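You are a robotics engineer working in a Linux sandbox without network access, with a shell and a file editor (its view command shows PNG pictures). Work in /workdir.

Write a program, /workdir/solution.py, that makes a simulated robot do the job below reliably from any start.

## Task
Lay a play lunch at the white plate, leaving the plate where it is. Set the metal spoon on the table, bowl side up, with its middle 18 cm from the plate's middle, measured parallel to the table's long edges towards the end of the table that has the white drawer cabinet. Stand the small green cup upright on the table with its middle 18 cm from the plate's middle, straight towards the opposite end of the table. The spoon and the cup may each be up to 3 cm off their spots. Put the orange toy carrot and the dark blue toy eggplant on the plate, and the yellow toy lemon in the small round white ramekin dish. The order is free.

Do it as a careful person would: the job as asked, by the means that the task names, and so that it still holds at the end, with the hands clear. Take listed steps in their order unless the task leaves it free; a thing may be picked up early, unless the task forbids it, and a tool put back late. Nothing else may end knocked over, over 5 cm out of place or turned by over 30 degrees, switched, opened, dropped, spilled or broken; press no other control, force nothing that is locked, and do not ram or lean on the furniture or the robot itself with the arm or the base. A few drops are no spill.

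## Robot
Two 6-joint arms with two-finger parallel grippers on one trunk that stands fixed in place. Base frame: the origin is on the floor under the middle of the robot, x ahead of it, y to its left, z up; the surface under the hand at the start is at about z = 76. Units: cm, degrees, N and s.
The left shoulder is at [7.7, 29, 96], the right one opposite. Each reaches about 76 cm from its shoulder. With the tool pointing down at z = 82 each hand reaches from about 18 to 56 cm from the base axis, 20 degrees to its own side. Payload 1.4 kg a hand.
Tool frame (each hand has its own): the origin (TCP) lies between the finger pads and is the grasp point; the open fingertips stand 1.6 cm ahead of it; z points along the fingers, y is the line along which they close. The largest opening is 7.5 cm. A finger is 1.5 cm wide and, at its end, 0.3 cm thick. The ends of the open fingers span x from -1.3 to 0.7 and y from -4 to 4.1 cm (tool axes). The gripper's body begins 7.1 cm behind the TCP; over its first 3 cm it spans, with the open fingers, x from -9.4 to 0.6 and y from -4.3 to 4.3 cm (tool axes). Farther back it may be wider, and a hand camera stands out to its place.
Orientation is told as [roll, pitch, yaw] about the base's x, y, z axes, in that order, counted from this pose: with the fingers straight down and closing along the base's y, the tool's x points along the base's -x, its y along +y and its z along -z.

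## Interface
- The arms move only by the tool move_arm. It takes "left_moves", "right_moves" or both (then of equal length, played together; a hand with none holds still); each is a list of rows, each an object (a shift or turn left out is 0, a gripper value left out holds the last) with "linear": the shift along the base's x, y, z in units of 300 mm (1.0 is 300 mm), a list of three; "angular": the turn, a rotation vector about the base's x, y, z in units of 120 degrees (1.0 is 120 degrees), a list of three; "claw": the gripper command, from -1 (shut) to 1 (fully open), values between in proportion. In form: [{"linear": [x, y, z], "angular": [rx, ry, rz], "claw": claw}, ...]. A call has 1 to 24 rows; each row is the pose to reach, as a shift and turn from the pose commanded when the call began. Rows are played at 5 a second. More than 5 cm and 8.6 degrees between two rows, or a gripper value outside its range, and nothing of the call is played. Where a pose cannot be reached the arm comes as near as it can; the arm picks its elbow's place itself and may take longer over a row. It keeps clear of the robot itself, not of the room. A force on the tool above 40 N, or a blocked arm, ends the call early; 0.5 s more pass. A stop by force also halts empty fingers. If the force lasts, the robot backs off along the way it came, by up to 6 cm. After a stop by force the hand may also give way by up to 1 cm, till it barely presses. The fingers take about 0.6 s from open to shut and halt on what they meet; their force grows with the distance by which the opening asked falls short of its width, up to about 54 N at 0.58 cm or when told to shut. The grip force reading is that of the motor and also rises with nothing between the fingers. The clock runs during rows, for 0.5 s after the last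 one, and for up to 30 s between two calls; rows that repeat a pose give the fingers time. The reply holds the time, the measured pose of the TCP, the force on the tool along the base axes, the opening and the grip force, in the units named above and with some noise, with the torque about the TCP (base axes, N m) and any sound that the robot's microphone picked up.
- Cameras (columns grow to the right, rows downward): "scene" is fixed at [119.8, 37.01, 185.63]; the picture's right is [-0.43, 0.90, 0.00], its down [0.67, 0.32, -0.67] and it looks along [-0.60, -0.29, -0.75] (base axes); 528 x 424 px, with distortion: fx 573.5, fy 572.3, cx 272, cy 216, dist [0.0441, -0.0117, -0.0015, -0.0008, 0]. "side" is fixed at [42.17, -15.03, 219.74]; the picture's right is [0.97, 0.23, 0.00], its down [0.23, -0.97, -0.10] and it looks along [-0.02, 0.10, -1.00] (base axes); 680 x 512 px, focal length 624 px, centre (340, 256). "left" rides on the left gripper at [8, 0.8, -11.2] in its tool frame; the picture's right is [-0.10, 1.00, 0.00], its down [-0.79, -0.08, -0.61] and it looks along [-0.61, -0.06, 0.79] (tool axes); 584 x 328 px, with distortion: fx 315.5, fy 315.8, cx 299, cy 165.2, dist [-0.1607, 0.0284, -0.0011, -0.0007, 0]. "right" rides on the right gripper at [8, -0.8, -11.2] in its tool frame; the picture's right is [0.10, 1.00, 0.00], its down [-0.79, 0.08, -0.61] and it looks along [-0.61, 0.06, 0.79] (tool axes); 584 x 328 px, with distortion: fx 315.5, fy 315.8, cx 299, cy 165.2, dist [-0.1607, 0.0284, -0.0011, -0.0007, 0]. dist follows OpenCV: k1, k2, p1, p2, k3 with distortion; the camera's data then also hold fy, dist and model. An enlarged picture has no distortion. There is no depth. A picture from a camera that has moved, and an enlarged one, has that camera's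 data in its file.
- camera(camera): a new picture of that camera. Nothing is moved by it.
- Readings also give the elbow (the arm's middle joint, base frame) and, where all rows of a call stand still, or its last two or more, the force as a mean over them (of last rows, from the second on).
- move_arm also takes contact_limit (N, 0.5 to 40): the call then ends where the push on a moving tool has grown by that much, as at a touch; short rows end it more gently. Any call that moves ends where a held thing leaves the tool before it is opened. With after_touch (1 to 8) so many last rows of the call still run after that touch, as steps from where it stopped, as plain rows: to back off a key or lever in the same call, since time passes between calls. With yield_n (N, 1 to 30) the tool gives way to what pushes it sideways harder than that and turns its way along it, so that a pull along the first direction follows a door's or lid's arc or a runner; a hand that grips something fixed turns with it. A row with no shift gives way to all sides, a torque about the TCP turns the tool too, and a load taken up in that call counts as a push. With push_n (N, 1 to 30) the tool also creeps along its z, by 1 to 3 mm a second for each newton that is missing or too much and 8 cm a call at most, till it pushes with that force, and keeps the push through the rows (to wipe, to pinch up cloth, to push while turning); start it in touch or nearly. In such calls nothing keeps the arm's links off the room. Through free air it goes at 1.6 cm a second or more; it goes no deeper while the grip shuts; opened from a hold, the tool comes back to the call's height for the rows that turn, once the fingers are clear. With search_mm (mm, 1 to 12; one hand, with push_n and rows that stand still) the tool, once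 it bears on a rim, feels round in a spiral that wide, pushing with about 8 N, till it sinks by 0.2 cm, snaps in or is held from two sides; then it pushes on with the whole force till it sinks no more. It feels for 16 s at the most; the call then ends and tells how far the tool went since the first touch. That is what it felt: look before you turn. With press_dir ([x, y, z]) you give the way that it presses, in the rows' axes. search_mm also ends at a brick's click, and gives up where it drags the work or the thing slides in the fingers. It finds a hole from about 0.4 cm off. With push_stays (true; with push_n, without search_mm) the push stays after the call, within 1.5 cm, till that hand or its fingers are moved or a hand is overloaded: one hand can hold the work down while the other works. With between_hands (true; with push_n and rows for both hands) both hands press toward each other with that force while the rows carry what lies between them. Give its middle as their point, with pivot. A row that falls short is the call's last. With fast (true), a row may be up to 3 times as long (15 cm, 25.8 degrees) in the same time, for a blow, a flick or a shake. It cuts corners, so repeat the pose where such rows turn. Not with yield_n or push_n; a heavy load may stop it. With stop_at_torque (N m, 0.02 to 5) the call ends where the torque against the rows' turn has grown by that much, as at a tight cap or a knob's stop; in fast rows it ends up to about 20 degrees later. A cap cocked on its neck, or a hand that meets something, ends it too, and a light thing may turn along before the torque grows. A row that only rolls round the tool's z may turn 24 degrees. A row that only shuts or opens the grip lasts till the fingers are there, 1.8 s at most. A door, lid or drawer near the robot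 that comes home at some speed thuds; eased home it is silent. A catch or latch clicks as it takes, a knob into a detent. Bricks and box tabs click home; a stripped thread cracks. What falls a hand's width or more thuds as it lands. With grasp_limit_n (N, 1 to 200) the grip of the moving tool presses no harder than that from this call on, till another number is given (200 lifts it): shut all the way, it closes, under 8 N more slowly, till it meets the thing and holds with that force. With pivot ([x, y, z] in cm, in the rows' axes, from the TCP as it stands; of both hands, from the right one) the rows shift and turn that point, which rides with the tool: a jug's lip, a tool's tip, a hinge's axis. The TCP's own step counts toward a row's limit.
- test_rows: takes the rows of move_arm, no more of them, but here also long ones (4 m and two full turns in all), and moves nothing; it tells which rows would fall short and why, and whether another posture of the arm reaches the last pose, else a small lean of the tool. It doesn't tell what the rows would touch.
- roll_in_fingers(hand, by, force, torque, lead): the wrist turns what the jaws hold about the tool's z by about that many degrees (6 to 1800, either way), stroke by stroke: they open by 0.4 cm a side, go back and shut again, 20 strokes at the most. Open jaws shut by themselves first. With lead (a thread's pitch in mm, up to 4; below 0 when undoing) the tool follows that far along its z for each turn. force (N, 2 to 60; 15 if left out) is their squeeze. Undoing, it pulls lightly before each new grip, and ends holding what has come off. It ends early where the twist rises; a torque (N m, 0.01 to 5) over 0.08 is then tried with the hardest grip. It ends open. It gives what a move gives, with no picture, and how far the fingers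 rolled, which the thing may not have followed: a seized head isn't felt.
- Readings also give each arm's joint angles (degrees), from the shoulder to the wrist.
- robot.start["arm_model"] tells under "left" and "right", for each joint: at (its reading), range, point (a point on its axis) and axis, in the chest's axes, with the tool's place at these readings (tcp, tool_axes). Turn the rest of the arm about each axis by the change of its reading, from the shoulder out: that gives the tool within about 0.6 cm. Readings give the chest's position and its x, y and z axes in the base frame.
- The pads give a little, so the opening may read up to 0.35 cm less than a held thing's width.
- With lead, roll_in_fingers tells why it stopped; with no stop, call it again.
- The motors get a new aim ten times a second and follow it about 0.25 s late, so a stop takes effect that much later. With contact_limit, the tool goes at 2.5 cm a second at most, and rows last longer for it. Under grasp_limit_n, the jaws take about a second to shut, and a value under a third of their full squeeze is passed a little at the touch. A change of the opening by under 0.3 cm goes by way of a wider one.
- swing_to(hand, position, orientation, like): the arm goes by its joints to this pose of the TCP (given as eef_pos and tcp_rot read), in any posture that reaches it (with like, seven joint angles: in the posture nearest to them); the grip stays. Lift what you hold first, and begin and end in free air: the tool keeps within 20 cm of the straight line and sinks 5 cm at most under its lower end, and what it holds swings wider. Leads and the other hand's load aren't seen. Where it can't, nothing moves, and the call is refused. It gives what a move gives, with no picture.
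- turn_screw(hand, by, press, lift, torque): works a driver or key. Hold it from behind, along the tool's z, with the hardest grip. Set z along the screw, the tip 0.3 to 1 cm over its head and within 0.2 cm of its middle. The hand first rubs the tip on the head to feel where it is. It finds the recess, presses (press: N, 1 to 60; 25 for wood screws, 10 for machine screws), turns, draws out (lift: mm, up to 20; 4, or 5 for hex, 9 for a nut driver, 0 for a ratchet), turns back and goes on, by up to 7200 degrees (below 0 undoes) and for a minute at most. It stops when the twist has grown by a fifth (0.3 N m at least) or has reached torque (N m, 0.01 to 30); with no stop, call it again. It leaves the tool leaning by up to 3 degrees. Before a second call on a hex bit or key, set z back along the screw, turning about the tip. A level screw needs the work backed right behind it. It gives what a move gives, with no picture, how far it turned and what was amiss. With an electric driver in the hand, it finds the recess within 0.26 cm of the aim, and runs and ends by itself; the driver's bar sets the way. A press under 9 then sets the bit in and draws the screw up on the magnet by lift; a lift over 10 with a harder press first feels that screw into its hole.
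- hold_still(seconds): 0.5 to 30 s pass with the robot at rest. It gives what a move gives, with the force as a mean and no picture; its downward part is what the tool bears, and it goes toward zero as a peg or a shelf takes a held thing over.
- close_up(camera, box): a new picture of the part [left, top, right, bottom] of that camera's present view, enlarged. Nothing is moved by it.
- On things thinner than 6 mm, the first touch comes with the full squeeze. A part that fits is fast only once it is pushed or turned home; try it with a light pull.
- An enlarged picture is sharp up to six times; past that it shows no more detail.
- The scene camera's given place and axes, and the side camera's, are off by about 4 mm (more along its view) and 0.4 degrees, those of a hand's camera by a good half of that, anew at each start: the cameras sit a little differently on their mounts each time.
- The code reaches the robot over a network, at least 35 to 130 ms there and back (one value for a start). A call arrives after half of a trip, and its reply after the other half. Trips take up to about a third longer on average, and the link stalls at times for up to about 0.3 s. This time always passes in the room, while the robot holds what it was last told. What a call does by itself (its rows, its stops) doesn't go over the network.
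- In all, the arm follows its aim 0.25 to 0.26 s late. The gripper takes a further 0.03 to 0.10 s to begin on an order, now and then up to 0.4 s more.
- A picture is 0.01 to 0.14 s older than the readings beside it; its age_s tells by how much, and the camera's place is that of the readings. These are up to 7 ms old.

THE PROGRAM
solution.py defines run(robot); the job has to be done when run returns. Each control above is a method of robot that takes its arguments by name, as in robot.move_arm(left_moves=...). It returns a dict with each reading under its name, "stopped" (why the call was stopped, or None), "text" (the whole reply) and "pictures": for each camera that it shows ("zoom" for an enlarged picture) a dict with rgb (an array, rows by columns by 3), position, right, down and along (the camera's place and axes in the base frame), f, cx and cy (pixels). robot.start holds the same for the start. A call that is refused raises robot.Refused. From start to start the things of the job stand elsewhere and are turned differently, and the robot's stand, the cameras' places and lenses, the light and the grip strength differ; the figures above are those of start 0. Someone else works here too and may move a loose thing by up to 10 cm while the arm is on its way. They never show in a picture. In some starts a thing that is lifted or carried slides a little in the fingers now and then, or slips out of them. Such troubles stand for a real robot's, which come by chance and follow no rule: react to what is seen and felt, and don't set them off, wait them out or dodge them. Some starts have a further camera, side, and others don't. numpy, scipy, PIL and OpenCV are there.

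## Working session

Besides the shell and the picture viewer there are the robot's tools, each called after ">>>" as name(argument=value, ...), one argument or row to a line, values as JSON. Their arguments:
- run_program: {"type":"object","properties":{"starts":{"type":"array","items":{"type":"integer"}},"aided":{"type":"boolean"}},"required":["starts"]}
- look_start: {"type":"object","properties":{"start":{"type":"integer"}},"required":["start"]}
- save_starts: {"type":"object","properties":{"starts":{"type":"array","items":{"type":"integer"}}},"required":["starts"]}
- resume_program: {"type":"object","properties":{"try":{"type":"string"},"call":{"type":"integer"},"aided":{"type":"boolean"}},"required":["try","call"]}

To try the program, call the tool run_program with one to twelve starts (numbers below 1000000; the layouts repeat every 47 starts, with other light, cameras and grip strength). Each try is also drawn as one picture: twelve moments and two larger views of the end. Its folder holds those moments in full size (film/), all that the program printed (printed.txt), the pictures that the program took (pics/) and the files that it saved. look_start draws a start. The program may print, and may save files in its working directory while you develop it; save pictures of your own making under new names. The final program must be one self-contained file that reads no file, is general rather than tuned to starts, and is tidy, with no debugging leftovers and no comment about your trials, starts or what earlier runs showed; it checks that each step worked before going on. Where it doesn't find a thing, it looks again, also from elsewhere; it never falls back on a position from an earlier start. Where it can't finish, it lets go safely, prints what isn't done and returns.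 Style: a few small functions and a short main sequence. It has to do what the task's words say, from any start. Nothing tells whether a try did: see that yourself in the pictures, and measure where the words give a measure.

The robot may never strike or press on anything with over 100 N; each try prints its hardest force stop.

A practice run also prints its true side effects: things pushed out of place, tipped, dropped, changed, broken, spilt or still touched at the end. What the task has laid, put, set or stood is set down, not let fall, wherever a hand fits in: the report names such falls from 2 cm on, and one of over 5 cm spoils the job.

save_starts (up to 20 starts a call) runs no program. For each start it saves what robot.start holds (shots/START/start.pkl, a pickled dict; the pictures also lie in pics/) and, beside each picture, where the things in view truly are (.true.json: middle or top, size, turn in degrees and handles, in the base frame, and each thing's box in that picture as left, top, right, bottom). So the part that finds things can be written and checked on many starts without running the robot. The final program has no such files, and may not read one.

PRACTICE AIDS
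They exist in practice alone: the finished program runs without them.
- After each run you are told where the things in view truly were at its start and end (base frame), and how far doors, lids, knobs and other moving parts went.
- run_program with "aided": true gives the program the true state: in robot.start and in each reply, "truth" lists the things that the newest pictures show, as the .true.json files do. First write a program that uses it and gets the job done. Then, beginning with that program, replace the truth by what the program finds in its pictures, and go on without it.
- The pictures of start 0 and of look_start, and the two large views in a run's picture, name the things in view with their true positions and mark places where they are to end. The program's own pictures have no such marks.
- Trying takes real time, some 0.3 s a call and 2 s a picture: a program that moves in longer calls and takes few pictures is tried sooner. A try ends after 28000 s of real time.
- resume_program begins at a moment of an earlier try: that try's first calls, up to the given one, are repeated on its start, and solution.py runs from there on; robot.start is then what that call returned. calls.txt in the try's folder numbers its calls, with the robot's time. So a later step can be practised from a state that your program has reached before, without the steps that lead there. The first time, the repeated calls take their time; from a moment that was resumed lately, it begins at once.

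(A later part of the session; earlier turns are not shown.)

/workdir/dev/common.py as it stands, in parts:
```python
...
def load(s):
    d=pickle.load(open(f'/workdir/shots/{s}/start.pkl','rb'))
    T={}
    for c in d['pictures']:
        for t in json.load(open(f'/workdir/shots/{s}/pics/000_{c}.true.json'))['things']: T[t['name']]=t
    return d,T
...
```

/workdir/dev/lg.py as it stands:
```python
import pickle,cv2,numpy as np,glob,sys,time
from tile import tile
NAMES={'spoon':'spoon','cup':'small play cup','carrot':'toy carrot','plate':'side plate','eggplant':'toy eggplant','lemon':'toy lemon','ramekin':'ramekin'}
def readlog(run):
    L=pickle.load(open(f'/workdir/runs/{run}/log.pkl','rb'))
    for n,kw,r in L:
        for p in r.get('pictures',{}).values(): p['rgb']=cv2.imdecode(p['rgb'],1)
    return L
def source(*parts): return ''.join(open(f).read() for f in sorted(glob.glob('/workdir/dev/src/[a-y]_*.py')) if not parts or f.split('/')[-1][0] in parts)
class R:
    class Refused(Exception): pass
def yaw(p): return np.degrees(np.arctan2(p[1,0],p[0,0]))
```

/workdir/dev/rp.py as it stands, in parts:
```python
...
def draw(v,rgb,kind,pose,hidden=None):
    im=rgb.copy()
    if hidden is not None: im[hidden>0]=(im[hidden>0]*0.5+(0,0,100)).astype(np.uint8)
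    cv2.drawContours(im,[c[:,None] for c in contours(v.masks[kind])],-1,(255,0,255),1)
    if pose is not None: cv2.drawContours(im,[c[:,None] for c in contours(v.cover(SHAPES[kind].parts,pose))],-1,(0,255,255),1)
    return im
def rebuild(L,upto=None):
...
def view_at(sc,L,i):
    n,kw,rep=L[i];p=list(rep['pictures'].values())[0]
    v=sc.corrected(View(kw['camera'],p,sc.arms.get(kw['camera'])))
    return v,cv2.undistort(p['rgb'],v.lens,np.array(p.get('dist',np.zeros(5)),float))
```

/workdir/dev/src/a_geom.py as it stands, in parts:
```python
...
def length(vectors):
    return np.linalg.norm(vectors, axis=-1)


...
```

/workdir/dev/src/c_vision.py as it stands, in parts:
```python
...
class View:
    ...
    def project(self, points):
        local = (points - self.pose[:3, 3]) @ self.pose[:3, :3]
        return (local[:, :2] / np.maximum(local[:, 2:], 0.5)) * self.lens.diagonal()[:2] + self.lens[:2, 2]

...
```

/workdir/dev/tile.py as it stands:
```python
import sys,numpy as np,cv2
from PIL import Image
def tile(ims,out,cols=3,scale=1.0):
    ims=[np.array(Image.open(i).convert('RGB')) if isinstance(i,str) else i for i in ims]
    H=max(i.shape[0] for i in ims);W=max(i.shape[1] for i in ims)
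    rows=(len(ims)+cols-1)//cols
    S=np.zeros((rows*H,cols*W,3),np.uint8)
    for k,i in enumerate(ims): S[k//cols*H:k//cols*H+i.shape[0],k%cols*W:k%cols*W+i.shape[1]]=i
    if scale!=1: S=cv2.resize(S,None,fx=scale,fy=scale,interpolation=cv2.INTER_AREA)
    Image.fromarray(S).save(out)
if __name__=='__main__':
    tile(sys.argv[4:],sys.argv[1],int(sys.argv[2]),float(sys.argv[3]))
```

```bash
cd /workdir/dev; python3 ev.py $(ls ../runs | grep ^021) | cut -c1-220; cat > mv.py <<'E'
# when did a thing that was not being handled move?
from lg import *
for run in sys.argv[1:]:
    L=pickle.load(open(f'/workdir/runs/{run}/log.pkl','rb'));T={};cur=None;last=None;out=[]
    inv={v:k for k,v in NAMES.items()}
    for i,(n,kw,r) in enumerate(L):
        if kw.get('tag'): last=kw['tag']
        if kw.get('tag')=='plan': cur=kw['kind']
        for x in r.get('truth',[]) or []:
            if x['name'] in T and 'centre' in x:
                d=np.linalg.norm(np.subtract(x['centre'],T[x['name']]['centre']))
                k=inv.get(x['name'],x['name'])
                if k!=cur and d>0.145 and i>12: out.append(f'{i}:{k} {d:.1f} ({cur} after {last})')
            T[x['name']]=x
    print(run,out)
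E
python3 mv.py $(ls ../runs | grep -E '^02[01]')
```

```text
start105 spoon 0.4 cup 0.2 car 3.4 egg 3.4 lem 0.4 plate 0.0 ram 0.1 falls [] weak []  [(54, 'scene', ['cup', 'lemon', 'ramekin']), (57, 'left', ['cup', 'lemon', 'ramekin']), (61, 'scene', ['cup', 'lemon', 'ramekin'])]
start116 spoon 0.5 cup 0.0 car 3.9 egg 4.2 lem 0.1 plate 0.0 ram 0.0 falls [] weak []  
start117 spoon 1.5 cup 0.6 car 3.0 egg 4.5 lem 0.1 plate 0.0 ram 0.0 falls ['lem0.6', 'egg1.0'] weak []  
start121 spoon 0.9 cup 0.8 car 3.5 egg 3.9 lem 0.1 plate 0.0 ram 0.0 falls ['lem0.7'] weak []  
start191 spoon 0.7 cup 0.6 car 4.2 egg 2.4 lem 0.4 plate 0.1 ram 0.1 falls ['lem0.8'] weak ['ram0.74'] [(227, 'SLIP')] 
start285 spoon 0.7 cup 0.6 car 4.0 egg 2.7 lem 0.1 plate 0.0 ram 0.1 falls ['lem1.1'] weak ['egg0.62', 'ram0.71', 'spo0.00'] [(230, 'the spoon is not where')] [(242, 'scene', ['spoon']), (245, 'side', [])]
start293 spoon 0.8 cup 0.5 car 3.9 egg 2.1 lem 0.1 plate 0.0 ram 0.0 falls [] weak ['spo0.62']  [(185, 'scene', ['lemon']), (188, 'side', [])]
start387 spoon 1.2 cup 0.7 car 3.1 egg 4.0 lem 0.3 plate 0.0 ram 0.1 falls [] weak ['spo0.62']  
start434 spoon 1.1 cup 0.9 car 3.6 egg 2.2 lem 0.3 plate 0.0 ram 0.0 falls ['lem0.6'] weak []  
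start76 spoon 0.5 cup 0.1 car 4.2 egg 3.8 lem 0.1 plate 0.0 ram 0.0 falls ['lem1.0'] weak []  
start78 spoon 0.3 cup 0.3 car 2.9 egg 4.5 lem 0.1 plate 0.2 ram 0.1 falls ['egg1.0'] weak ['spo0.00'] [(216, 'the spoon is not where')] 
start79 spoon 0.6 cup 0.5 car 3.4 egg 2.2 lem 0.2 plate 0.0 ram 0.0 falls ['lem0.8'] weak []  [(53, 'scene', ['cup', 'eggplant']), (56, 'left', []), (301, 'scene', ['plate'])]
020_start105 ['410:marker 24.3 (spoon after lifted)', '410:marker cap 31.3 (spoon after lifted)', '411:marker 24.3 (spoon after lifted)', '411:marker cap 31.3 (spoon after lifted)', '411:marker 24.3 (spoon after lifted)', '411:marker cap 31.3 (spoon after lifted)', '412:marker 24.3 (spoon after lifted)', '412:marker cap 31.3 (spoon after lifted)', '412:marker 24.3 (spoon after lifted)', '412:marker cap 31.3 (spoon after lifted)', '414:marker 24.3 (spoon after carried)', '414:marker cap 31.3 (spoon after carried)', '414:marker 24.3 (spoon after carried)', '414:marker cap 31.3 (spoon after carried)', '415:marker 24.3 (spoon after carried)', '415:marker cap 31.3 (spoon after carried)', '415:marker 24.3 (spoon after carried)', '415:marker cap 31.3 (spoon after carried)', '416:marker 24.3 (spoon after carried)', '416:marker cap 31.3 (spoon after carried)', '416:marker 24.3 (spoon after carried)', '416:marker cap 31.3 (spoon after carried)', '417:marker 24.3 (spoon after carried)', '417:marker cap 31.3 (spoon after carried)', '417:marker 24.3 (spoon after carried)', '417:marker cap 31.3 (spoon after carried)', '418:marker 24.3 (spoon after carried)', '418:marker cap 31.3 (spoon after carried)', '418:marker 24.3 (spoon after carried)', '418:marker cap 31.3 (spoon after carried)', '419:marker 24.3 (spoon after carried)', '419:marker cap 31.3 (spoon after carried)', '419:marker 24.3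 (spoon after carried)', '419:marker cap 31.3 (spoon after carried)', '420:marker 24.3 (spoon after carried)', '420:marker cap 31.3 (spoon after carried)', '420:marker 24.3 (spoon after carried)', '420:marker cap 31.3 (spoon after carried)', '421:marker 24.3 (spoon after carried)', '421:marker cap 31.3 (spoon after carried)', '421:marker 24.3 (spoon after carried)', '421:marker cap 31.3 (spoon after carried)', '423:marker 24.3 (spoon after put)', '423:marker cap 31.3 (spoon after put)', '423:marker 24.3 (spoon after put)', '423:marker cap 31.3 (spoon after put)', '424:marker 24.3 (spoon after put)', '424:marker cap 31.3 (spoon after put)', '424:marker 24.3 (spoon after put)', '424:marker cap 31.3 (spoon after put)']
020_start115 ['31:marker 24.3 (None after None)', '32:marker 24.3 (None after None)', '32:marker 24.3 (None after None)', '170:marker 24.3 (lemon after plan)', '176:marker 24.3 (lemon after target)', '177:marker 24.3 (lemon after target)', '178:marker 24.3 (lemon after target)', '179:marker 24.3 (lemon after target)', '179:marker 24.3 (lemon after target)', '181:marker 24.3 (lemon after reach)', '181:marker 24.3 (lemon after reach)', '183:marker 24.3 (lemon after grip)', '183:marker 24.3 (lemon after grip)', '184:marker 24.3 (lemon after grip)', '184:marker 24.3 (lemon after grip)', '186:marker 24.3 (lemon after lifted)', '186:marker 24.3 (lemon after lifted)', '186:marker cap 31.3 (lemon after lifted)', '187:marker 24.3 (lemon after lifted)', '187:marker cap 31.3 (lemon after lifted)', '187:marker 24.3 (lemon after lifted)', '187:marker cap 31.3 (lemon after lifted)', '189:marker 24.3 (lemon after carried)', '189:marker cap 31.3 (lemon after carried)', '189:marker 24.3 (lemon after carried)', '189:marker cap 31.3 (lemon after carried)', '191:marker 24.3 (lemon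 after target)', '191:marker cap 31.3 (lemon after target)', '191:marker 24.3 (lemon after target)', '191:marker cap 31.3 (lemon after target)', '192:marker 24.3 (lemon after target)', '192:marker cap 31.3 (lemon after target)', '192:marker 24.3 (lemon after target)', '192:marker cap 31.3 (lemon after target)', '194:marker 24.3 (lemon after put)', '194:marker cap 31.3 (lemon after put)', '194:marker 24.3 (lemon after put)', '194:marker cap 31.3 (lemon after put)', '195:marker 24.3 (lemon after put)', '195:marker cap 31.3 (lemon after put)', '195:marker 24.3 (lemon after put)', '195:marker cap 31.3 (lemon after put)']
020_start50 ['147:marker 24.3 (lemon after lifted)', '147:marker cap 31.3 (lemon after lifted)', '147:marker 24.3 (lemon after lifted)', '147:marker cap 31.3 (lemon after lifted)', '148:marker 24.3 (lemon after lifted)', '148:marker cap 31.3 (lemon after lifted)', '148:marker 24.3 (lemon after lifted)', '148:marker cap 31.3 (lemon after lifted)', '149:marker 24.3 (lemon after lifted)', '149:marker cap 31.3 (lemon after lifted)', '149:marker 24.3 (lemon after lifted)', '149:marker cap 31.3 (lemon after lifted)', '151:marker 24.3 (lemon after carried)', '151:marker cap 31.3 (lemon after carried)', '151:marker 24.3 (lemon after carried)', '151:marker cap 31.3 (lemon after carried)', '153:marker 24.3 (lemon after target)', '153:marker cap 31.3 (lemon after target)', '153:marker 24.3 (lemon after target)', '153:marker cap 31.3 (lemon after target)', '154:marker 24.3 (lemon after target)', '154:marker cap 31.3 (lemon after target)', '154:marker 24.3 (lemon after target)', '154:marker cap 31.3 (lemon after target)', '155:marker 24.3 (lemon after target)', '155:marker cap 31.3 (lemon after target)', '155:marker 24.3 (lemon after target)', '155:marker cap 31.3 (lemon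 after target)', '156:marker 24.3 (lemon after target)', '156:marker cap 31.3 (lemon after target)', '156:marker 24.3 (lemon after target)', '156:marker cap 31.3 (lemon after target)', '157:marker 24.3 (lemon after target)', '157:marker cap 31.3 (lemon after target)', '157:marker 24.3 (lemon after target)', '157:marker cap 31.3 (lemon after target)', '159:marker 24.3 (lemon after put)', '159:marker cap 31.3 (lemon after put)', '159:marker 24.3 (lemon after put)', '159:marker cap 31.3 (lemon after put)', '160:marker 24.3 (lemon after put)', '160:marker cap 31.3 (lemon after put)', '160:marker 24.3 (lemon after put)', '160:marker cap 31.3 (lemon after put)', '243:marker 24.3 (spoon after lifted)', '245:marker 24.3 (spoon after setback)', '245:marker 24.3 (spoon after setback)', '246:marker 24.3 (spoon after setback)', '246:marker 24.3 (spoon after setback)', '277:marker 24.3 (spoon after lifted)', '277:marker 24.3 (spoon after lifted)', '278:marker 24.3 (spoon after lifted)', '278:marker 24.3 (spoon after lifted)', '278:marker cap 31.3 (spoon after lifted)', '279:marker 24.3 (spoon after lifted)', '279:marker cap 31.3 (spoon after lifted)', '279:marker 24.3 (spoon after lifted)', '279:marker cap 31.3 (spoon after lifted)', '281:marker 24.3 (spoon after carried)', '281:marker cap 31.3 (spoon after carried)', '281:marker 24.3 (spoon after carried)', '281:marker cap 31.3 (spoon after carried)', '282:marker 24.3 (spoon after carried)', '282:marker cap 31.3 (spoon after carried)', '282:marker 24.3 (spoon after carried)', '283:marker 24.3 (spoon after carried)', '283:marker 24.3 (spoon after carried)', '284:marker 24.3 (spoon after carried)', '284:marker 24.3 (spoon after carried)', '284:marker cap 31.3 (spoon after carried)', '285:marker 24.3 (spoon after carried)', '285:marker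 cap 31.3 (spoon after carried)', '285:marker 24.3 (spoon after carried)', '286:marker 24.3 (spoon after carried)', '286:marker 24.3 (spoon after carried)', '287:marker 24.3 (spoon after carried)', '287:marker 24.3 (spoon after carried)', '287:marker cap 31.3 (spoon after carried)', '288:marker 24.3 (spoon after carried)', '288:marker cap 31.3 (spoon after carried)', '288:marker 24.3 (spoon after carried)', '288:marker cap 31.3 (spoon after carried)', '289:marker 24.3 (spoon after carried)', '289:marker cap 31.3 (spoon after carried)', '289:marker 24.3 (spoon after carried)', '289:marker cap 31.3 (spoon after carried)', '290:marker 24.3 (spoon after carried)', '290:marker cap 31.3 (spoon after carried)', '290:marker 24.3 (spoon after carried)', '290:marker cap 31.3 (spoon after carried)', '291:marker 24.3 (spoon after carried)', '291:marker cap 31.3 (spoon after carried)', '291:marker 24.3 (spoon after carried)', '291:marker cap 31.3 (spoon after carried)', '293:marker 24.3 (spoon after put)', '293:marker cap 31.3 (spoon after put)', '293:marker 24.3 (spoon after put)', '293:marker cap 31.3 (spoon after put)', '294:marker 24.3 (spoon after put)', '294:marker cap 31.3 (spoon after put)', '294:marker 24.3 (spoon after put)']
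020_start59 ['246:marker 24.3 (spoon after lifted)', '247:marker 24.3 (spoon after lifted)', '247:marker 24.3 (spoon after lifted)', '248:marker 24.3 (spoon after lifted)', '248:marker 24.3 (spoon after lifted)', '250:marker 24.3 (spoon after carried)', '250:marker 24.3 (spoon after carried)', '251:marker 24.3 (spoon after carried)', '251:marker 24.3 (spoon after carried)', '252:marker 24.3 (spoon after carried)', '252:marker 24.3 (spoon after carried)', '253:marker 24.3 (spoon after carried)', '253:marker 24.3 (spoon after carried)', '254:marker 24.3 (spoon after carried)', '254:marker 24.3 (spoon after carried)', '255:marker 24.3 (spoon after carried)', '255:marker 24.3 (spoon after carried)', '257:marker 24.3 (spoon after put)', '257:marker 24.3 (spoon after put)', '258:marker 24.3 (spoon after put)', '258:marker 24.3 (spoon after put)']
020_start60 ['145:marker 24.3 (lemon after lifted)', '146:marker 24.3 (lemon after lifted)', '146:marker 24.3 (lemon after lifted)', '148:marker 24.3 (lemon after carried)', '148:marker 24.3 (lemon after carried)', '150:marker 24.3 (lemon after target)', '150:marker 24.3 (lemon after target)', '151:marker 24.3 (lemon after target)', '151:marker 24.3 (lemon after target)', '153:marker 24.3 (lemon after put)', '153:marker 24.3 (lemon after put)', '154:marker 24.3 (lemon after put)', '222:marker 24.3 (spoon after lifted)', '223:marker cap 31.4 (spoon after lifted)']
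020_start62 ['29:marker 24.3 (None after None)', '29:marker cap 31.4 (None after None)', '30:marker 24.3 (None after None)', '30:marker cap 31.4 (None after None)', '30:marker 24.3 (None after None)', '30:marker cap 31.4 (None after None)', '153:marker 24.3 (lemon after lifted)', '153:marker 24.3 (lemon after lifted)', '153:marker cap 31.4 (lemon after lifted)', '153:marker cap 31.4 (lemon after lifted)', '154:marker 24.3 (lemon after lifted)', '154:marker 24.3 (lemon after lifted)', '154:marker cap 31.4 (lemon after lifted)', '154:marker cap 31.4 (lemon after lifted)', '155:marker 24.3 (lemon after lifted)', '155:marker 24.3 (lemon after lifted)', '155:marker cap 31.4 (lemon after lifted)', '155:marker cap 31.4 (lemon after lifted)', '157:marker 24.3 (lemon after carried)', '157:marker 24.3 (lemon after carried)', '157:marker cap 31.4 (lemon after carried)', '157:marker cap 31.4 (lemon after carried)', '159:marker 24.3 (lemon after target)', '159:marker 24.3 (lemon after target)', '159:marker cap 31.4 (lemon after target)', '159:marker cap 31.4 (lemon after target)', '160:marker 24.3 (lemon after target)', '160:marker 24.3 (lemon after target)', '160:marker cap 31.4 (lemon after target)', '160:marker cap 31.4 (lemon after target)', '161:marker 24.3 (lemon after target)', '161:marker 24.3 (lemon after target)', '161:marker cap 31.4 (lemon after target)', '161:marker cap 31.4 (lemon after target)', '162:marker 24.3 (lemon after target)', '162:marker 24.3 (lemon after target)', '162:marker cap 31.4 (lemon after target)', '162:marker cap 31.4 (lemon after target)', '164:marker 24.3 (lemon after put)', '164:marker 24.3 (lemon after put)', '164:marker cap 31.4 (lemon after put)', '164:marker cap 31.4 (lemon after put)', '165:marker 24.3 (lemon after put)', '165:marker 24.3 (lemon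 after put)', '165:marker cap 31.4 (lemon after put)', '165:marker cap 31.4 (lemon after put)']
020_start63 ['29:marker 24.3 (None after None)', '30:marker 24.3 (None after None)', '30:marker 24.3 (None after None)', '147:marker 24.3 (lemon after lifted)', '147:marker 24.3 (lemon after lifted)', '147:marker cap 31.4 (lemon after lifted)', '148:marker 24.3 (lemon after lifted)', '148:marker cap 31.4 (lemon after lifted)', '148:marker 24.3 (lemon after lifted)', '148:marker cap 31.4 (lemon after lifted)', '149:marker 24.3 (lemon after lifted)', '149:marker cap 31.4 (lemon after lifted)', '149:marker 24.3 (lemon after lifted)', '149:marker cap 31.4 (lemon after lifted)', '151:marker 24.3 (lemon after carried)', '151:marker cap 31.4 (lemon after carried)', '151:marker 24.3 (lemon after carried)', '151:marker cap 31.4 (lemon after carried)', '153:marker 24.3 (lemon after target)', '153:marker cap 31.4 (lemon after target)', '153:marker 24.3 (lemon after target)', '153:marker cap 31.4 (lemon after target)', '154:marker 24.3 (lemon after target)', '154:marker cap 31.4 (lemon after target)', '154:marker 24.3 (lemon after target)', '154:marker cap 31.4 (lemon after target)', '155:marker 24.3 (lemon after target)', '155:marker cap 31.4 (lemon after target)', '155:marker 24.3 (lemon after target)', '155:marker cap 31.4 (lemon after target)', '157:marker 24.3 (lemon after put)', '157:marker cap 31.4 (lemon after put)', '157:marker 24.3 (lemon after put)', '157:marker cap 31.4 (lemon after put)', '158:marker 24.3 (lemon after put)', '158:marker cap 31.4 (lemon after put)', '158:marker 24.3 (lemon after put)', '158:marker cap 31.4 (lemon after put)']
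020_start65 ['156:marker 24.3 (lemon after lifted)', '156:marker 24.3 (lemon after lifted)', '157:marker 24.3 (lemon after lifted)', '157:marker 24.3 (lemon after lifted)', '159:marker 24.3 (lemon after carried)', '159:marker 24.3 (lemon after carried)', '161:marker 24.3 (lemon after target)', '161:marker 24.3 (lemon after target)', '162:marker 24.3 (lemon after target)', '162:marker 24.3 (lemon after target)', '163:marker 24.3 (lemon after target)', '163:marker 24.3 (lemon after target)', '164:marker 24.3 (lemon after target)', '164:marker 24.3 (lemon after target)', '165:marker 24.3 (lemon after target)', '165:marker 24.3 (lemon after target)', '166:marker 24.3 (lemon after target)', '166:marker 24.3 (lemon after target)', '168:ramekin 0.3 (lemon after put)', '168:marker 24.3 (lemon after put)', '168:marker 24.3 (lemon after put)', '169:marker 24.3 (lemon after put)', '169:marker 24.3 (lemon after put)']
< truncated lines 21-32 >
...n after lifted)', '239:marker cap 31.2 (spoon after lifted)', '240:marker 24.3 (spoon after lifted)', '240:marker cap 31.2 (spoon after lifted)', '240:marker 24.3 (spoon after lifted)', '240:marker cap 31.2 (spoon after lifted)', '242:marker 24.3 (spoon after carried)', '242:marker cap 31.2 (spoon after carried)', '242:marker 24.3 (spoon after carried)', '242:marker cap 31.2 (spoon after carried)', '243:marker 24.3 (spoon after carried)', '243:marker cap 31.2 (spoon after carried)', '243:marker 24.3 (spoon after carried)', '243:marker cap 31.2 (spoon after carried)', '244:marker 24.3 (spoon after carried)', '244:marker cap 31.2 (spoon after carried)', '244:marker 24.3 (spoon after carried)', '244:marker cap 31.2 (spoon after carried)', '245:marker 24.3 (spoon after carried)', '245:marker cap 31.2 (spoon after carried)', '245:marker 24.3 (spoon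 after carried)', '245:marker cap 31.2 (spoon after carried)', '246:marker 24.3 (spoon after carried)', '246:marker cap 31.2 (spoon after carried)', '246:marker 24.3 (spoon after carried)', '246:marker cap 31.2 (spoon after carried)', '247:marker 24.3 (spoon after carried)', '247:marker cap 31.2 (spoon after carried)', '247:marker 24.3 (spoon after carried)', '247:marker cap 31.2 (spoon after carried)', '248:marker 24.3 (spoon after carried)', '248:marker cap 31.2 (spoon after carried)', '248:marker 24.3 (spoon after carried)', '248:marker cap 31.2 (spoon after carried)', '249:marker 24.3 (spoon after carried)', '249:marker cap 31.2 (spoon after carried)', '249:marker 24.3 (spoon after carried)', '249:marker cap 31.2 (spoon after carried)', '250:marker 24.3 (spoon after carried)', '250:marker cap 31.2 (spoon after carried)', '250:marker 24.3 (spoon after carried)', '250:marker cap 31.2 (spoon after carried)', '252:marker 24.3 (spoon after put)', '252:marker cap 31.2 (spoon after put)', '252:marker 24.3 (spoon after put)', '252:marker cap 31.2 (spoon after put)', '253:marker 24.3 (spoon after put)', '253:marker cap 31.2 (spoon after put)', '253:marker 24.3 (spoon after put)', '253:marker cap 31.2 (spoon after put)']
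021_start434 ['155:marker cap 31.2 (lemon after target)', '166:marker 24.3 (lemon after lifted)', '166:marker 24.3 (lemon after lifted)', '167:marker 24.3 (lemon after lifted)', '167:marker 24.3 (lemon after lifted)', '169:marker 24.3 (lemon after carried)', '169:marker 24.3 (lemon after carried)', '171:marker 24.3 (lemon after target)', '171:marker 24.3 (lemon after target)', '172:marker 24.3 (lemon after target)', '172:marker 24.3 (lemon after target)', '173:marker 24.3 (lemon after target)', '173:marker 24.3 (lemon after target)', '175:marker 24.3 (lemon after put)', '175:marker 24.3 (lemon after put)', '176:marker 24.3 (lemon after put)', '176:marker 24.3 (lemon after put)', '177:marker 24.3 (lemon after put)', '177:marker 24.3 (lemon after put)', '178:marker 24.3 (lemon after put)', '178:marker 24.3 (lemon after put)', '179:marker 24.3 (lemon after put)', '179:marker 24.3 (lemon after put)', '180:marker 24.3 (lemon after put)', '180:marker 24.3 (lemon after put)', '256:marker cap 31.2 (spoon after lifted)', '256:marker 24.3 (spoon after lifted)', '256:marker cap 31.2 (spoon after lifted)', '257:marker 24.3 (spoon after lifted)', '257:marker cap 31.2 (spoon after lifted)', '257:marker 24.3 (spoon after lifted)', '257:marker cap 31.2 (spoon after lifted)', '259:marker 24.3 (spoon after carried)', '259:marker cap 31.2 (spoon after carried)', '259:marker 24.3 (spoon after carried)', '259:marker cap 31.2 (spoon after carried)', '260:marker 24.3 (spoon after carried)', '260:marker cap 31.2 (spoon after carried)', '260:marker 24.3 (spoon after carried)', '260:marker cap 31.2 (spoon after carried)', '261:marker 24.3 (spoon after carried)', '261:marker cap 31.2 (spoon after carried)', '261:marker 24.3 (spoon after carried)', '261:marker cap 31.2 (spoon after carried)', '262:marker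 24.3 (spoon after carried)', '262:marker cap 31.2 (spoon after carried)', '262:marker 24.3 (spoon after carried)', '262:marker cap 31.2 (spoon after carried)', '263:marker 24.3 (spoon after carried)', '263:marker cap 31.2 (spoon after carried)', '263:marker 24.3 (spoon after carried)', '263:marker cap 31.2 (spoon after carried)', '264:marker 24.3 (spoon after carried)', '264:marker cap 31.2 (spoon after carried)', '264:marker 24.3 (spoon after carried)', '264:marker cap 31.2 (spoon after carried)', '265:marker 24.3 (spoon after carried)', '265:marker cap 31.2 (spoon after carried)', '265:marker 24.3 (spoon after carried)', '265:marker cap 31.2 (spoon after carried)', '266:marker 24.3 (spoon after carried)', '266:marker cap 31.2 (spoon after carried)', '266:marker 24.3 (spoon after carried)', '266:marker cap 31.2 (spoon after carried)', '267:marker 24.3 (spoon after carried)', '267:marker cap 31.2 (spoon after carried)', '267:marker 24.3 (spoon after carried)', '267:marker cap 31.2 (spoon after carried)', '268:marker 24.3 (spoon after carried)', '268:marker cap 31.2 (spoon after carried)', '268:marker 24.3 (spoon after carried)', '268:marker cap 31.2 (spoon after carried)', '270:marker 24.3 (spoon after put)', '270:marker cap 31.2 (spoon after put)', '270:marker 24.3 (spoon after put)', '270:marker cap 31.2 (spoon after put)', '271:marker 24.3 (spoon after put)', '271:marker cap 31.2 (spoon after put)', '271:marker 24.3 (spoon after put)', '271:marker cap 31.2 (spoon after put)']
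021_start76 ['38:marker 24.3 (None after None)', '39:marker 24.3 (None after None)', '39:marker 24.3 (None after None)', '161:marker 24.3 (lemon after lifted)', '161:marker 24.3 (lemon after lifted)', '162:marker 24.3 (lemon after lifted)', '162:marker 24.3 (lemon after lifted)', '163:marker 24.3 (lemon after lifted)', '163:marker 24.3 (lemon after lifted)', '165:marker 24.3 (lemon after carried)', '165:marker 24.3 (lemon after carried)', '167:marker 24.3 (lemon after target)', '167:marker 24.3 (lemon after target)', '168:marker 24.3 (lemon after target)', '168:marker 24.3 (lemon after target)', '169:marker 24.3 (lemon after target)', '169:marker 24.3 (lemon after target)', '170:marker 24.3 (lemon after target)', '170:marker 24.3 (lemon after target)', '172:marker 24.3 (lemon after put)', '172:marker 24.3 (lemon after put)', '173:marker 24.3 (lemon after put)', '173:marker 24.3 (lemon after put)']
021_start78 ['40:marker 24.3 (None after None)', '41:marker 24.3 (None after None)', '41:marker 24.3 (None after None)', '80:marker 24.3 (carrot after lifted)', '99:plate 0.2 (carrot after put)', '130:marker 24.3 (lemon after lifted)', '130:marker 24.3 (lemon after lifted)', '130:marker cap 31.4 (lemon after lifted)', '131:marker 24.3 (lemon after lifted)', '131:marker cap 31.4 (lemon after lifted)', '131:marker 24.3 (lemon after lifted)', '131:marker cap 31.4 (lemon after lifted)', '132:marker 24.3 (lemon after lifted)', '132:marker cap 31.4 (lemon after lifted)', '132:marker 24.3 (lemon after lifted)', '132:marker cap 31.4 (lemon after lifted)', '133:marker 24.3 (lemon after lifted)', '133:marker cap 31.4 (lemon after lifted)', '133:marker 24.3 (lemon after lifted)', '133:marker cap 31.4 (lemon after lifted)', '135:marker 24.3 (lemon after carried)', '135:marker cap 31.4 (lemon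 after carried)', '135:marker 24.3 (lemon after carried)', '135:marker cap 31.4 (lemon after carried)', '137:marker 24.3 (lemon after target)', '137:marker cap 31.4 (lemon after target)', '137:marker 24.3 (lemon after target)', '137:marker cap 31.4 (lemon after target)', '138:marker 24.3 (lemon after target)', '138:marker cap 31.4 (lemon after target)', '138:marker 24.3 (lemon after target)', '138:marker cap 31.4 (lemon after target)', '139:marker 24.3 (lemon after target)', '139:marker cap 31.4 (lemon after target)', '139:marker 24.3 (lemon after target)', '139:marker cap 31.4 (lemon after target)', '140:marker 24.3 (lemon after target)', '140:marker cap 31.4 (lemon after target)', '140:marker 24.3 (lemon after target)', '140:marker cap 31.4 (lemon after target)', '141:marker 24.3 (lemon after target)', '141:marker cap 31.4 (lemon after target)', '141:marker 24.3 (lemon after target)', '141:marker cap 31.4 (lemon after target)', '142:marker 24.3 (lemon after target)', '142:marker cap 31.4 (lemon after target)', '142:marker 24.3 (lemon after target)', '142:marker cap 31.4 (lemon after target)', '143:marker 24.3 (lemon after target)', '143:marker cap 31.4 (lemon after target)', '143:marker 24.3 (lemon after target)', '143:marker cap 31.4 (lemon after target)', '144:marker 24.3 (lemon after target)', '144:marker cap 31.4 (lemon after target)', '144:marker 24.3 (lemon after target)', '144:marker cap 31.4 (lemon after target)', '146:marker 24.3 (lemon after put)', '146:marker cap 31.4 (lemon after put)', '146:marker 24.3 (lemon after put)', '146:marker cap 31.4 (lemon after put)', '147:marker 24.3 (lemon after put)', '147:marker cap 31.4 (lemon after put)', '147:marker 24.3 (lemon after put)', '147:marker cap 31.4 (lemon after put)', '254:marker 24.3 (spoon after lifted)', '254:marker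 cap 31.4 (spoon after lifted)', '255:marker 24.3 (spoon after lifted)', '255:marker cap 31.4 (spoon after lifted)', '255:marker 24.3 (spoon after lifted)', '255:marker cap 31.4 (spoon after lifted)', '257:marker 24.3 (spoon after carried)', '257:marker cap 31.4 (spoon after carried)', '257:marker 24.3 (spoon after carried)', '257:marker cap 31.4 (spoon after carried)', '258:marker 24.3 (spoon after carried)', '258:marker cap 31.4 (spoon after carried)', '258:marker 24.3 (spoon after carried)', '258:marker cap 31.4 (spoon after carried)', '259:marker 24.3 (spoon after carried)', '259:marker cap 31.4 (spoon after carried)', '259:marker 24.3 (spoon after carried)', '259:marker cap 31.4 (spoon after carried)', '260:marker 24.3 (spoon after carried)', '260:marker cap 31.4 (spoon after carried)', '260:marker 24.3 (spoon after carried)', '260:marker cap 31.4 (spoon after carried)', '261:marker 24.3 (spoon after carried)', '261:marker cap 31.4 (spoon after carried)', '261:marker 24.3 (spoon after carried)', '261:marker cap 31.4 (spoon after carried)', '262:marker 24.3 (spoon after carried)', '262:marker cap 31.4 (spoon after carried)', '262:marker 24.3 (spoon after carried)', '262:marker cap 31.4 (spoon after carried)', '263:marker 24.3 (spoon after carried)', '263:marker cap 31.4 (spoon after carried)', '263:marker 24.3 (spoon after carried)', '263:marker cap 31.4 (spoon after carried)', '264:marker 24.3 (spoon after carried)', '264:marker cap 31.4 (spoon after carried)', '264:marker 24.3 (spoon after carried)', '264:marker cap 31.4 (spoon after carried)', '266:marker 24.3 (spoon after put)', '266:marker cap 31.4 (spoon after put)', '266:marker 24.3 (spoon after put)', '266:marker cap 31.4 (spoon after put)', '267:marker 24.3 (spoon after put)', '267:marker cap 31.4 (spoon after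 put)', '267:marker 24.3 (spoon after put)', '267:marker cap 31.4 (spoon after put)', '300:marker 24.3 (eggplant after lifted)', '300:marker cap 31.4 (eggplant after lifted)', '309:carrot 0.2 (eggplant after carried)', '313:carrot 2.4 (eggplant after put)']
021_start79 ['114:marker 24.3 (lemon after lifted)', '114:marker 24.3 (lemon after lifted)', '114:marker cap 31.4 (lemon after lifted)', '115:marker cap 31.4 (lemon after lifted)', '115:marker 24.3 (lemon after lifted)', '115:marker 24.3 (lemon after lifted)', '115:marker cap 31.4 (lemon after lifted)', '117:marker cap 31.4 (lemon after carried)', '117:marker 24.3 (lemon after carried)', '117:marker 24.3 (lemon after carried)', '117:marker cap 31.4 (lemon after carried)', '119:marker cap 31.4 (lemon after target)', '119:marker 24.3 (lemon after target)', '119:marker 24.3 (lemon after target)', '119:marker cap 31.4 (lemon after target)', '120:marker cap 31.4 (lemon after target)', '120:marker 24.3 (lemon after target)', '120:marker 24.3 (lemon after target)', '120:marker cap 31.4 (lemon after target)', '121:marker cap 31.4 (lemon after target)', '121:marker 24.3 (lemon after target)', '121:marker 24.3 (lemon after target)', '121:marker cap 31.4 (lemon after target)', '122:marker cap 31.4 (lemon after target)', '122:marker 24.3 (lemon after target)', '122:marker 24.3 (lemon after target)', '122:marker cap 31.4 (lemon after target)', '124:marker cap 31.4 (lemon after put)', '124:marker 24.3 (lemon after put)', '124:marker 24.3 (lemon after put)', '124:marker cap 31.4 (lemon after put)', '125:marker cap 31.4 (lemon after put)', '125:marker 24.3 (lemon after put)', '125:marker 24.3 (lemon after put)', '125:marker cap 31.4 (lemon after put)', '198:marker 24.3 (spoon after lifted)', '198:marker cap 31.4 (spoon after lifted)',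 '199:marker 24.3 (spoon after lifted)', '199:marker cap 31.4 (spoon after lifted)', '199:marker 24.3 (spoon after lifted)', '199:marker cap 31.4 (spoon after lifted)', '200:marker 24.3 (spoon after lifted)', '200:marker cap 31.4 (spoon after lifted)', '200:marker 24.3 (spoon after lifted)', '200:marker cap 31.4 (spoon after lifted)', '202:marker 24.3 (spoon after carried)', '202:marker cap 31.4 (spoon after carried)', '202:marker 24.3 (spoon after carried)', '202:marker cap 31.4 (spoon after carried)', '203:marker 24.3 (spoon after carried)', '203:marker cap 31.4 (spoon after carried)', '203:marker 24.3 (spoon after carried)', '203:marker cap 31.4 (spoon after carried)', '204:marker 24.3 (spoon after carried)', '204:marker cap 31.4 (spoon after carried)', '204:marker 24.3 (spoon after carried)', '204:marker cap 31.4 (spoon after carried)', '205:marker 24.3 (spoon after carried)', '205:marker cap 31.4 (spoon after carried)', '205:marker 24.3 (spoon after carried)', '205:marker cap 31.4 (spoon after carried)', '206:marker 24.3 (spoon after carried)', '206:marker cap 31.4 (spoon after carried)', '206:marker 24.3 (spoon after carried)', '206:marker cap 31.4 (spoon after carried)', '207:marker 24.3 (spoon after carried)', '207:marker cap 31.4 (spoon after carried)', '207:marker 24.3 (spoon after carried)', '207:marker cap 31.4 (spoon after carried)', '208:marker 24.3 (spoon after carried)', '208:marker cap 31.4 (spoon after carried)', '208:marker 24.3 (spoon after carried)', '208:marker cap 31.4 (spoon after carried)', '210:marker 24.3 (spoon after put)', '210:marker cap 31.4 (spoon after put)', '210:marker 24.3 (spoon after put)', '210:marker cap 31.4 (spoon after put)', '211:marker 24.3 (spoon after put)', '211:marker cap 31.4 (spoon after put)', '211:marker 24.3 (spoon after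 put)', '211:marker cap 31.4 (spoon after put)', '279:marker 24.3 (eggplant after lifted)', '279:marker cap 31.4 (eggplant after lifted)']
```

```bash
cd /workdir/dev; sed -i "s/if x\['name'\] in T and 'centre' in x:/if x['name'] in T and x['name'] in inv:/; s/    print(run,out)/    if out: print(run,out[:6])/" mv.py; python3 mv.py $(ls ../runs | grep -E '^0(18|19|20|21)') | cut -c1-300;  python3 sh.py 021_start78 | cut -c1-200 | grep -E 'PLAN|put'; python3 - <<'E'
from lg import *
L=readlog('021_start78');ims=[]
for i in range(298,327):
    n,kw,r=L[i]
    t=[(x['name'][4:7],x['centre'],x['yaw']) for x in r.get('truth',[]) if x['name'] in('toy carrot','toy eggplant')]
    if n=='move_arm':
        h='left' if 'left_moves' in kw else 'right';print(i,h,r[h+'_eef_pos'],r[h+'_tcp_rot'],r[h+'_ft_force'],r[h+'_grip_width'],t)
    elif n=='note': print(i,kw['tag'])
    elif n=='camera': ims.append(list(r['pictures'].values())[0]['rgb']);print(i,kw)
cv2.imwrite('/tmp/a.png',np.hstack([cv2.resize(i,(int(i.shape[1]*424/i.shape[0]),424)) for i in ims[:2]])[...,::-1])
E
```

```text
018_start51 ['85:plate 0.2 (carrot after put)']
019_start61 ['171:ramekin 0.2 (lemon after put)']
019_start77 ['174:ramekin 0.2 (lemon after put)']
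020_start65 ['168:ramekin 0.3 (lemon after put)']
021_start121 ['251:carrot 0.3 (eggplant after carried)']
021_start78 ['99:plate 0.2 (carrot after put)', '309:carrot 0.2 (eggplant after carried)', '313:carrot 2.4 (eggplant after put)']
64 54.7 PLAN carrot right tilt 0 
98 117.2    put [57.1  -7.81 76.55] short 0.49 true [57.2, -8.1, 78.8]
115 127.0 PLAN lemon right tilt 10 
145 164.8    put [ 57.71 -43.05  77.33] short 0.15 true [57.6, -43.3, 79.3]
160 170.9 PLAN cup left tilt 30 
192 205.7    put [60.61 11.23 76.39] short 0.46 true [60.9, 10.6, 79.0]
207 213.1 PLAN spoon right tilt 20 
233 232.6 PLAN spoon right tilt 20 
265 275.9    put [ 60.35 -24.71  75.94] short 0.07 true [61.0, -25.4, 76.9]
280 282.8 PLAN eggplant right tilt 50 
312 324.4    put [64.43 -8.41 77.53] short 0.20 true [64.7, -9.1, 79.2]
298 {'camera': 'right'}
299 lifted
300 right [64.84, -8.01, 83.36] [-0.3, -46.1, 16.4] [-5.0, -0.4, 0.4] 3.05 [('car', [60.3, -6.1, 78.1], 125.0), ('egg', [64.1, -9.1, 82.6], 21.0)]
301 right [65.31, -8.03, 84.38] [-0.3, -46.9, 16.2] [-6.0, -1.7, -0.9] 3.05 [('car', [60.3, -6.1, 78.1], 125.0), ('egg', [64.6, -9.1, 83.5], 20.0)]
302 {'camera': 'right'}
303 carried
304 {'camera': 'scene'}
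305 {'camera': 'side'}
306 right [65.07, -8.04, 83.69] [-0.3, -46.5, 16.3] [4.1, 2.1, 1.0] 3.05 [('car', [60.3, -6.1, 78.1], 125.0), ('egg', [64.4, -9.2, 82.9], 20.0)]
307 right [65.27, -7.9, 84.26] [0.1, -46.9, 16.1] [-5.7, -1.0, -1.5] 3.05 [('car', [60.3, -6.1, 78.1], 125.0), ('egg', [64.6, -9.0, 83.4], 21.0)]
308 right [65.2, -8.02, 83.92] [0.0, -46.7, 16.0] [0.2, 0.4, 1.0] 3.05 [('car', [60.3, -6.1, 78.1], 125.0), ('egg', [64.5, -9.1, 83.1], 20.0)]
309 right [65.34, -7.91, 80.04] [0.1, -47.1, 16.0] [1.7, 0.8, 2.0] 3.05 [('car', [60.5, -6.0, 78.1], 122.0), ('egg', [64.7, -9.1, 79.3], 20.0)]
310 right [65.4, -7.85, 80.15] [0.1, -47.4, 16.0] [7.4, 2.6, -2.3] 3.05 [('car', [60.5, -6.0, 78.1], 121.0), ('egg', [64.7, -9.1, 79.3], 20.0)]
311 right [65.36, -7.96, 80.05] [0.1, -47.3, 16.0] [-1.2, 0.8, 0.5] 3.05 [('car', [60.4, -6.0, 78.1], 122.0), ('egg', [64.7, -9.1, 79.2], 20.0)]
312 put
313 right [65.17, -8.08, 79.85] [0.0, -46.6, 16.0] [-1.7, -0.6, 0.9] 4.2 [('car', [58.3, -7.1, 78.5], 137.0), ('egg', [64.7, -10.0, 78.2], 47.0)]
314 right [65.09, -7.97, 85.61] [0.2, -46.3, 16.1] [-2.8, -1.1, -3.1] 4.2 [('car', [58.2, -7.2, 78.5], 137.0), ('egg', [64.6, -9.9, 78.2], 47.0)]
315 right [22.83, -50.16, 101.04] [-2.8, -13.1, -51.9] [1.0, 1.8, -1.1] 4.2 [('car', [58.2, -7.2, 78.5], 137.0), ('egg', [64.6, -9.9, 78.2], 47.0)]
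316 {'camera': 'scene'}
326 look
```

View /tmp/a.png

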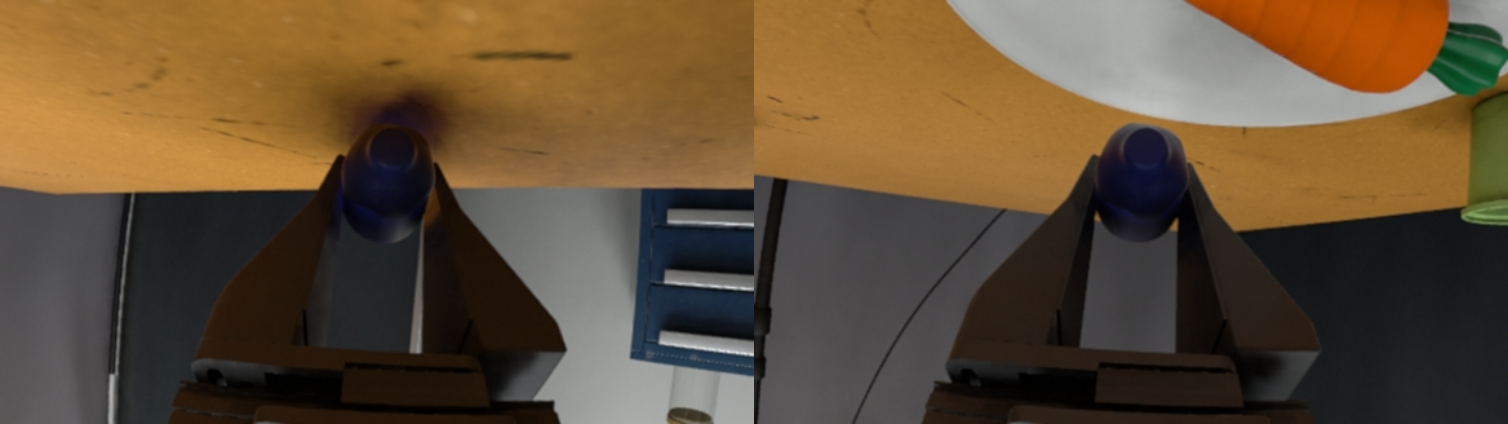

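```bash
cd /workdir/dev; python3 - <<'E'
from rp import *
np.set_printoptions(precision=2,suppress=True,linewidth=200)
L=readlog('021_start78');T={}
for i,(n,kw,r) in enumerate(L):
    for x in r.get('truth',[]) or []: T[x['name']]=x
    if kw.get('tag')=='look':
        p=kw['things']['carrot'];print(i,p[:3,3],round(yaw(p)),'plate',kw['things']['plate'][:2,3],'true',T['toy carrot']['centre'],T['toy carrot']['yaw'],[round(w,2) for _,w in kw['votes']['carrot']])
    if kw.get('tag')=='put': print(i,'put',kw['kind'],kw['pose'][:3,3],round(yaw(kw['pose'])),kw['pose'][2,0])
    if 96<i<103 and n=='move_arm': print(i,T['toy carrot']['centre'],T['toy carrot']['yaw'])
sc=rebuild(L,280)
ims=[]
for i in range(266,280):
    n,kw,r=L[i]
    if n=='close_up':
        v,rgb=view_at(sc,L,i)
        if length(v.project(sc.things['carrot'][None,:3,3])[0]-v.lens[:2,2]*0-np.array(rgb.shape[1::-1])/2)<60: ims.append(draw(v,rgb,'carrot',sc.things['carrot']))
cv2.imwrite('/tmp/a.png',np.hstack(ims[:2])[...,::-1])
E
```

```text
62 [29.38  5.34 76.  ] 23 plate [60.57 -6.56] true [30.5, 4.9, 78.0] 23.0 [0.45, 1.0]
97 [57.2, -8.1, 78.8] 140.0
98 put carrot [57.1  -7.81 76.55] 140 -0.10245584111288782
99 [57.3, -8.5, 78.6] 142.0
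100 [60.2, -6.2, 78.1] 127.0
101 [60.3, -6.1, 78.1] 125.0
102 [60.3, -6.1, 78.1] 125.0
113 [59.29 -5.9  76.65] 116 plate [60.36 -6.67] true [60.3, -6.1, 78.1] 125.0 [0.45, 0.85]
145 put lemon [ 57.71 -43.05  77.33] -10 -0.003850720057254825
158 [59.29 -5.91 76.65] 116 plate [60.36 -6.67] true [60.3, -6.1, 78.1] 125.0 [0.45, 0.85]
192 put cup [60.61 11.23 76.39] -20 0.010193898108847839
205 [59.3  -5.94 76.65] 116 plate [60.36 -6.68] true [60.3, -6.1, 78.1] 125.0 [0.45, 0.86]
231 [59.28 -5.91 76.65] 116 plate [60.36 -6.68] true [60.3, -6.1, 78.1] 125.0 [0.45, 0.86]
265 put spoon [ 60.35 -24.71  75.94] 180 0.0012586681906761946
278 [59.3  -5.93 76.65] 116 plate [60.37 -6.67] true [60.3, -6.1, 78.1] 125.0 [0.45, 0.86]
312 put eggplant [64.43 -8.41 77.53] 20 -0.09672401179162107
326 [57.26 -7.01 76.65] 128 plate [60.36 -6.68] true [58.2, -7.2, 78.5] 137.0 [0.45, 0.84]
```

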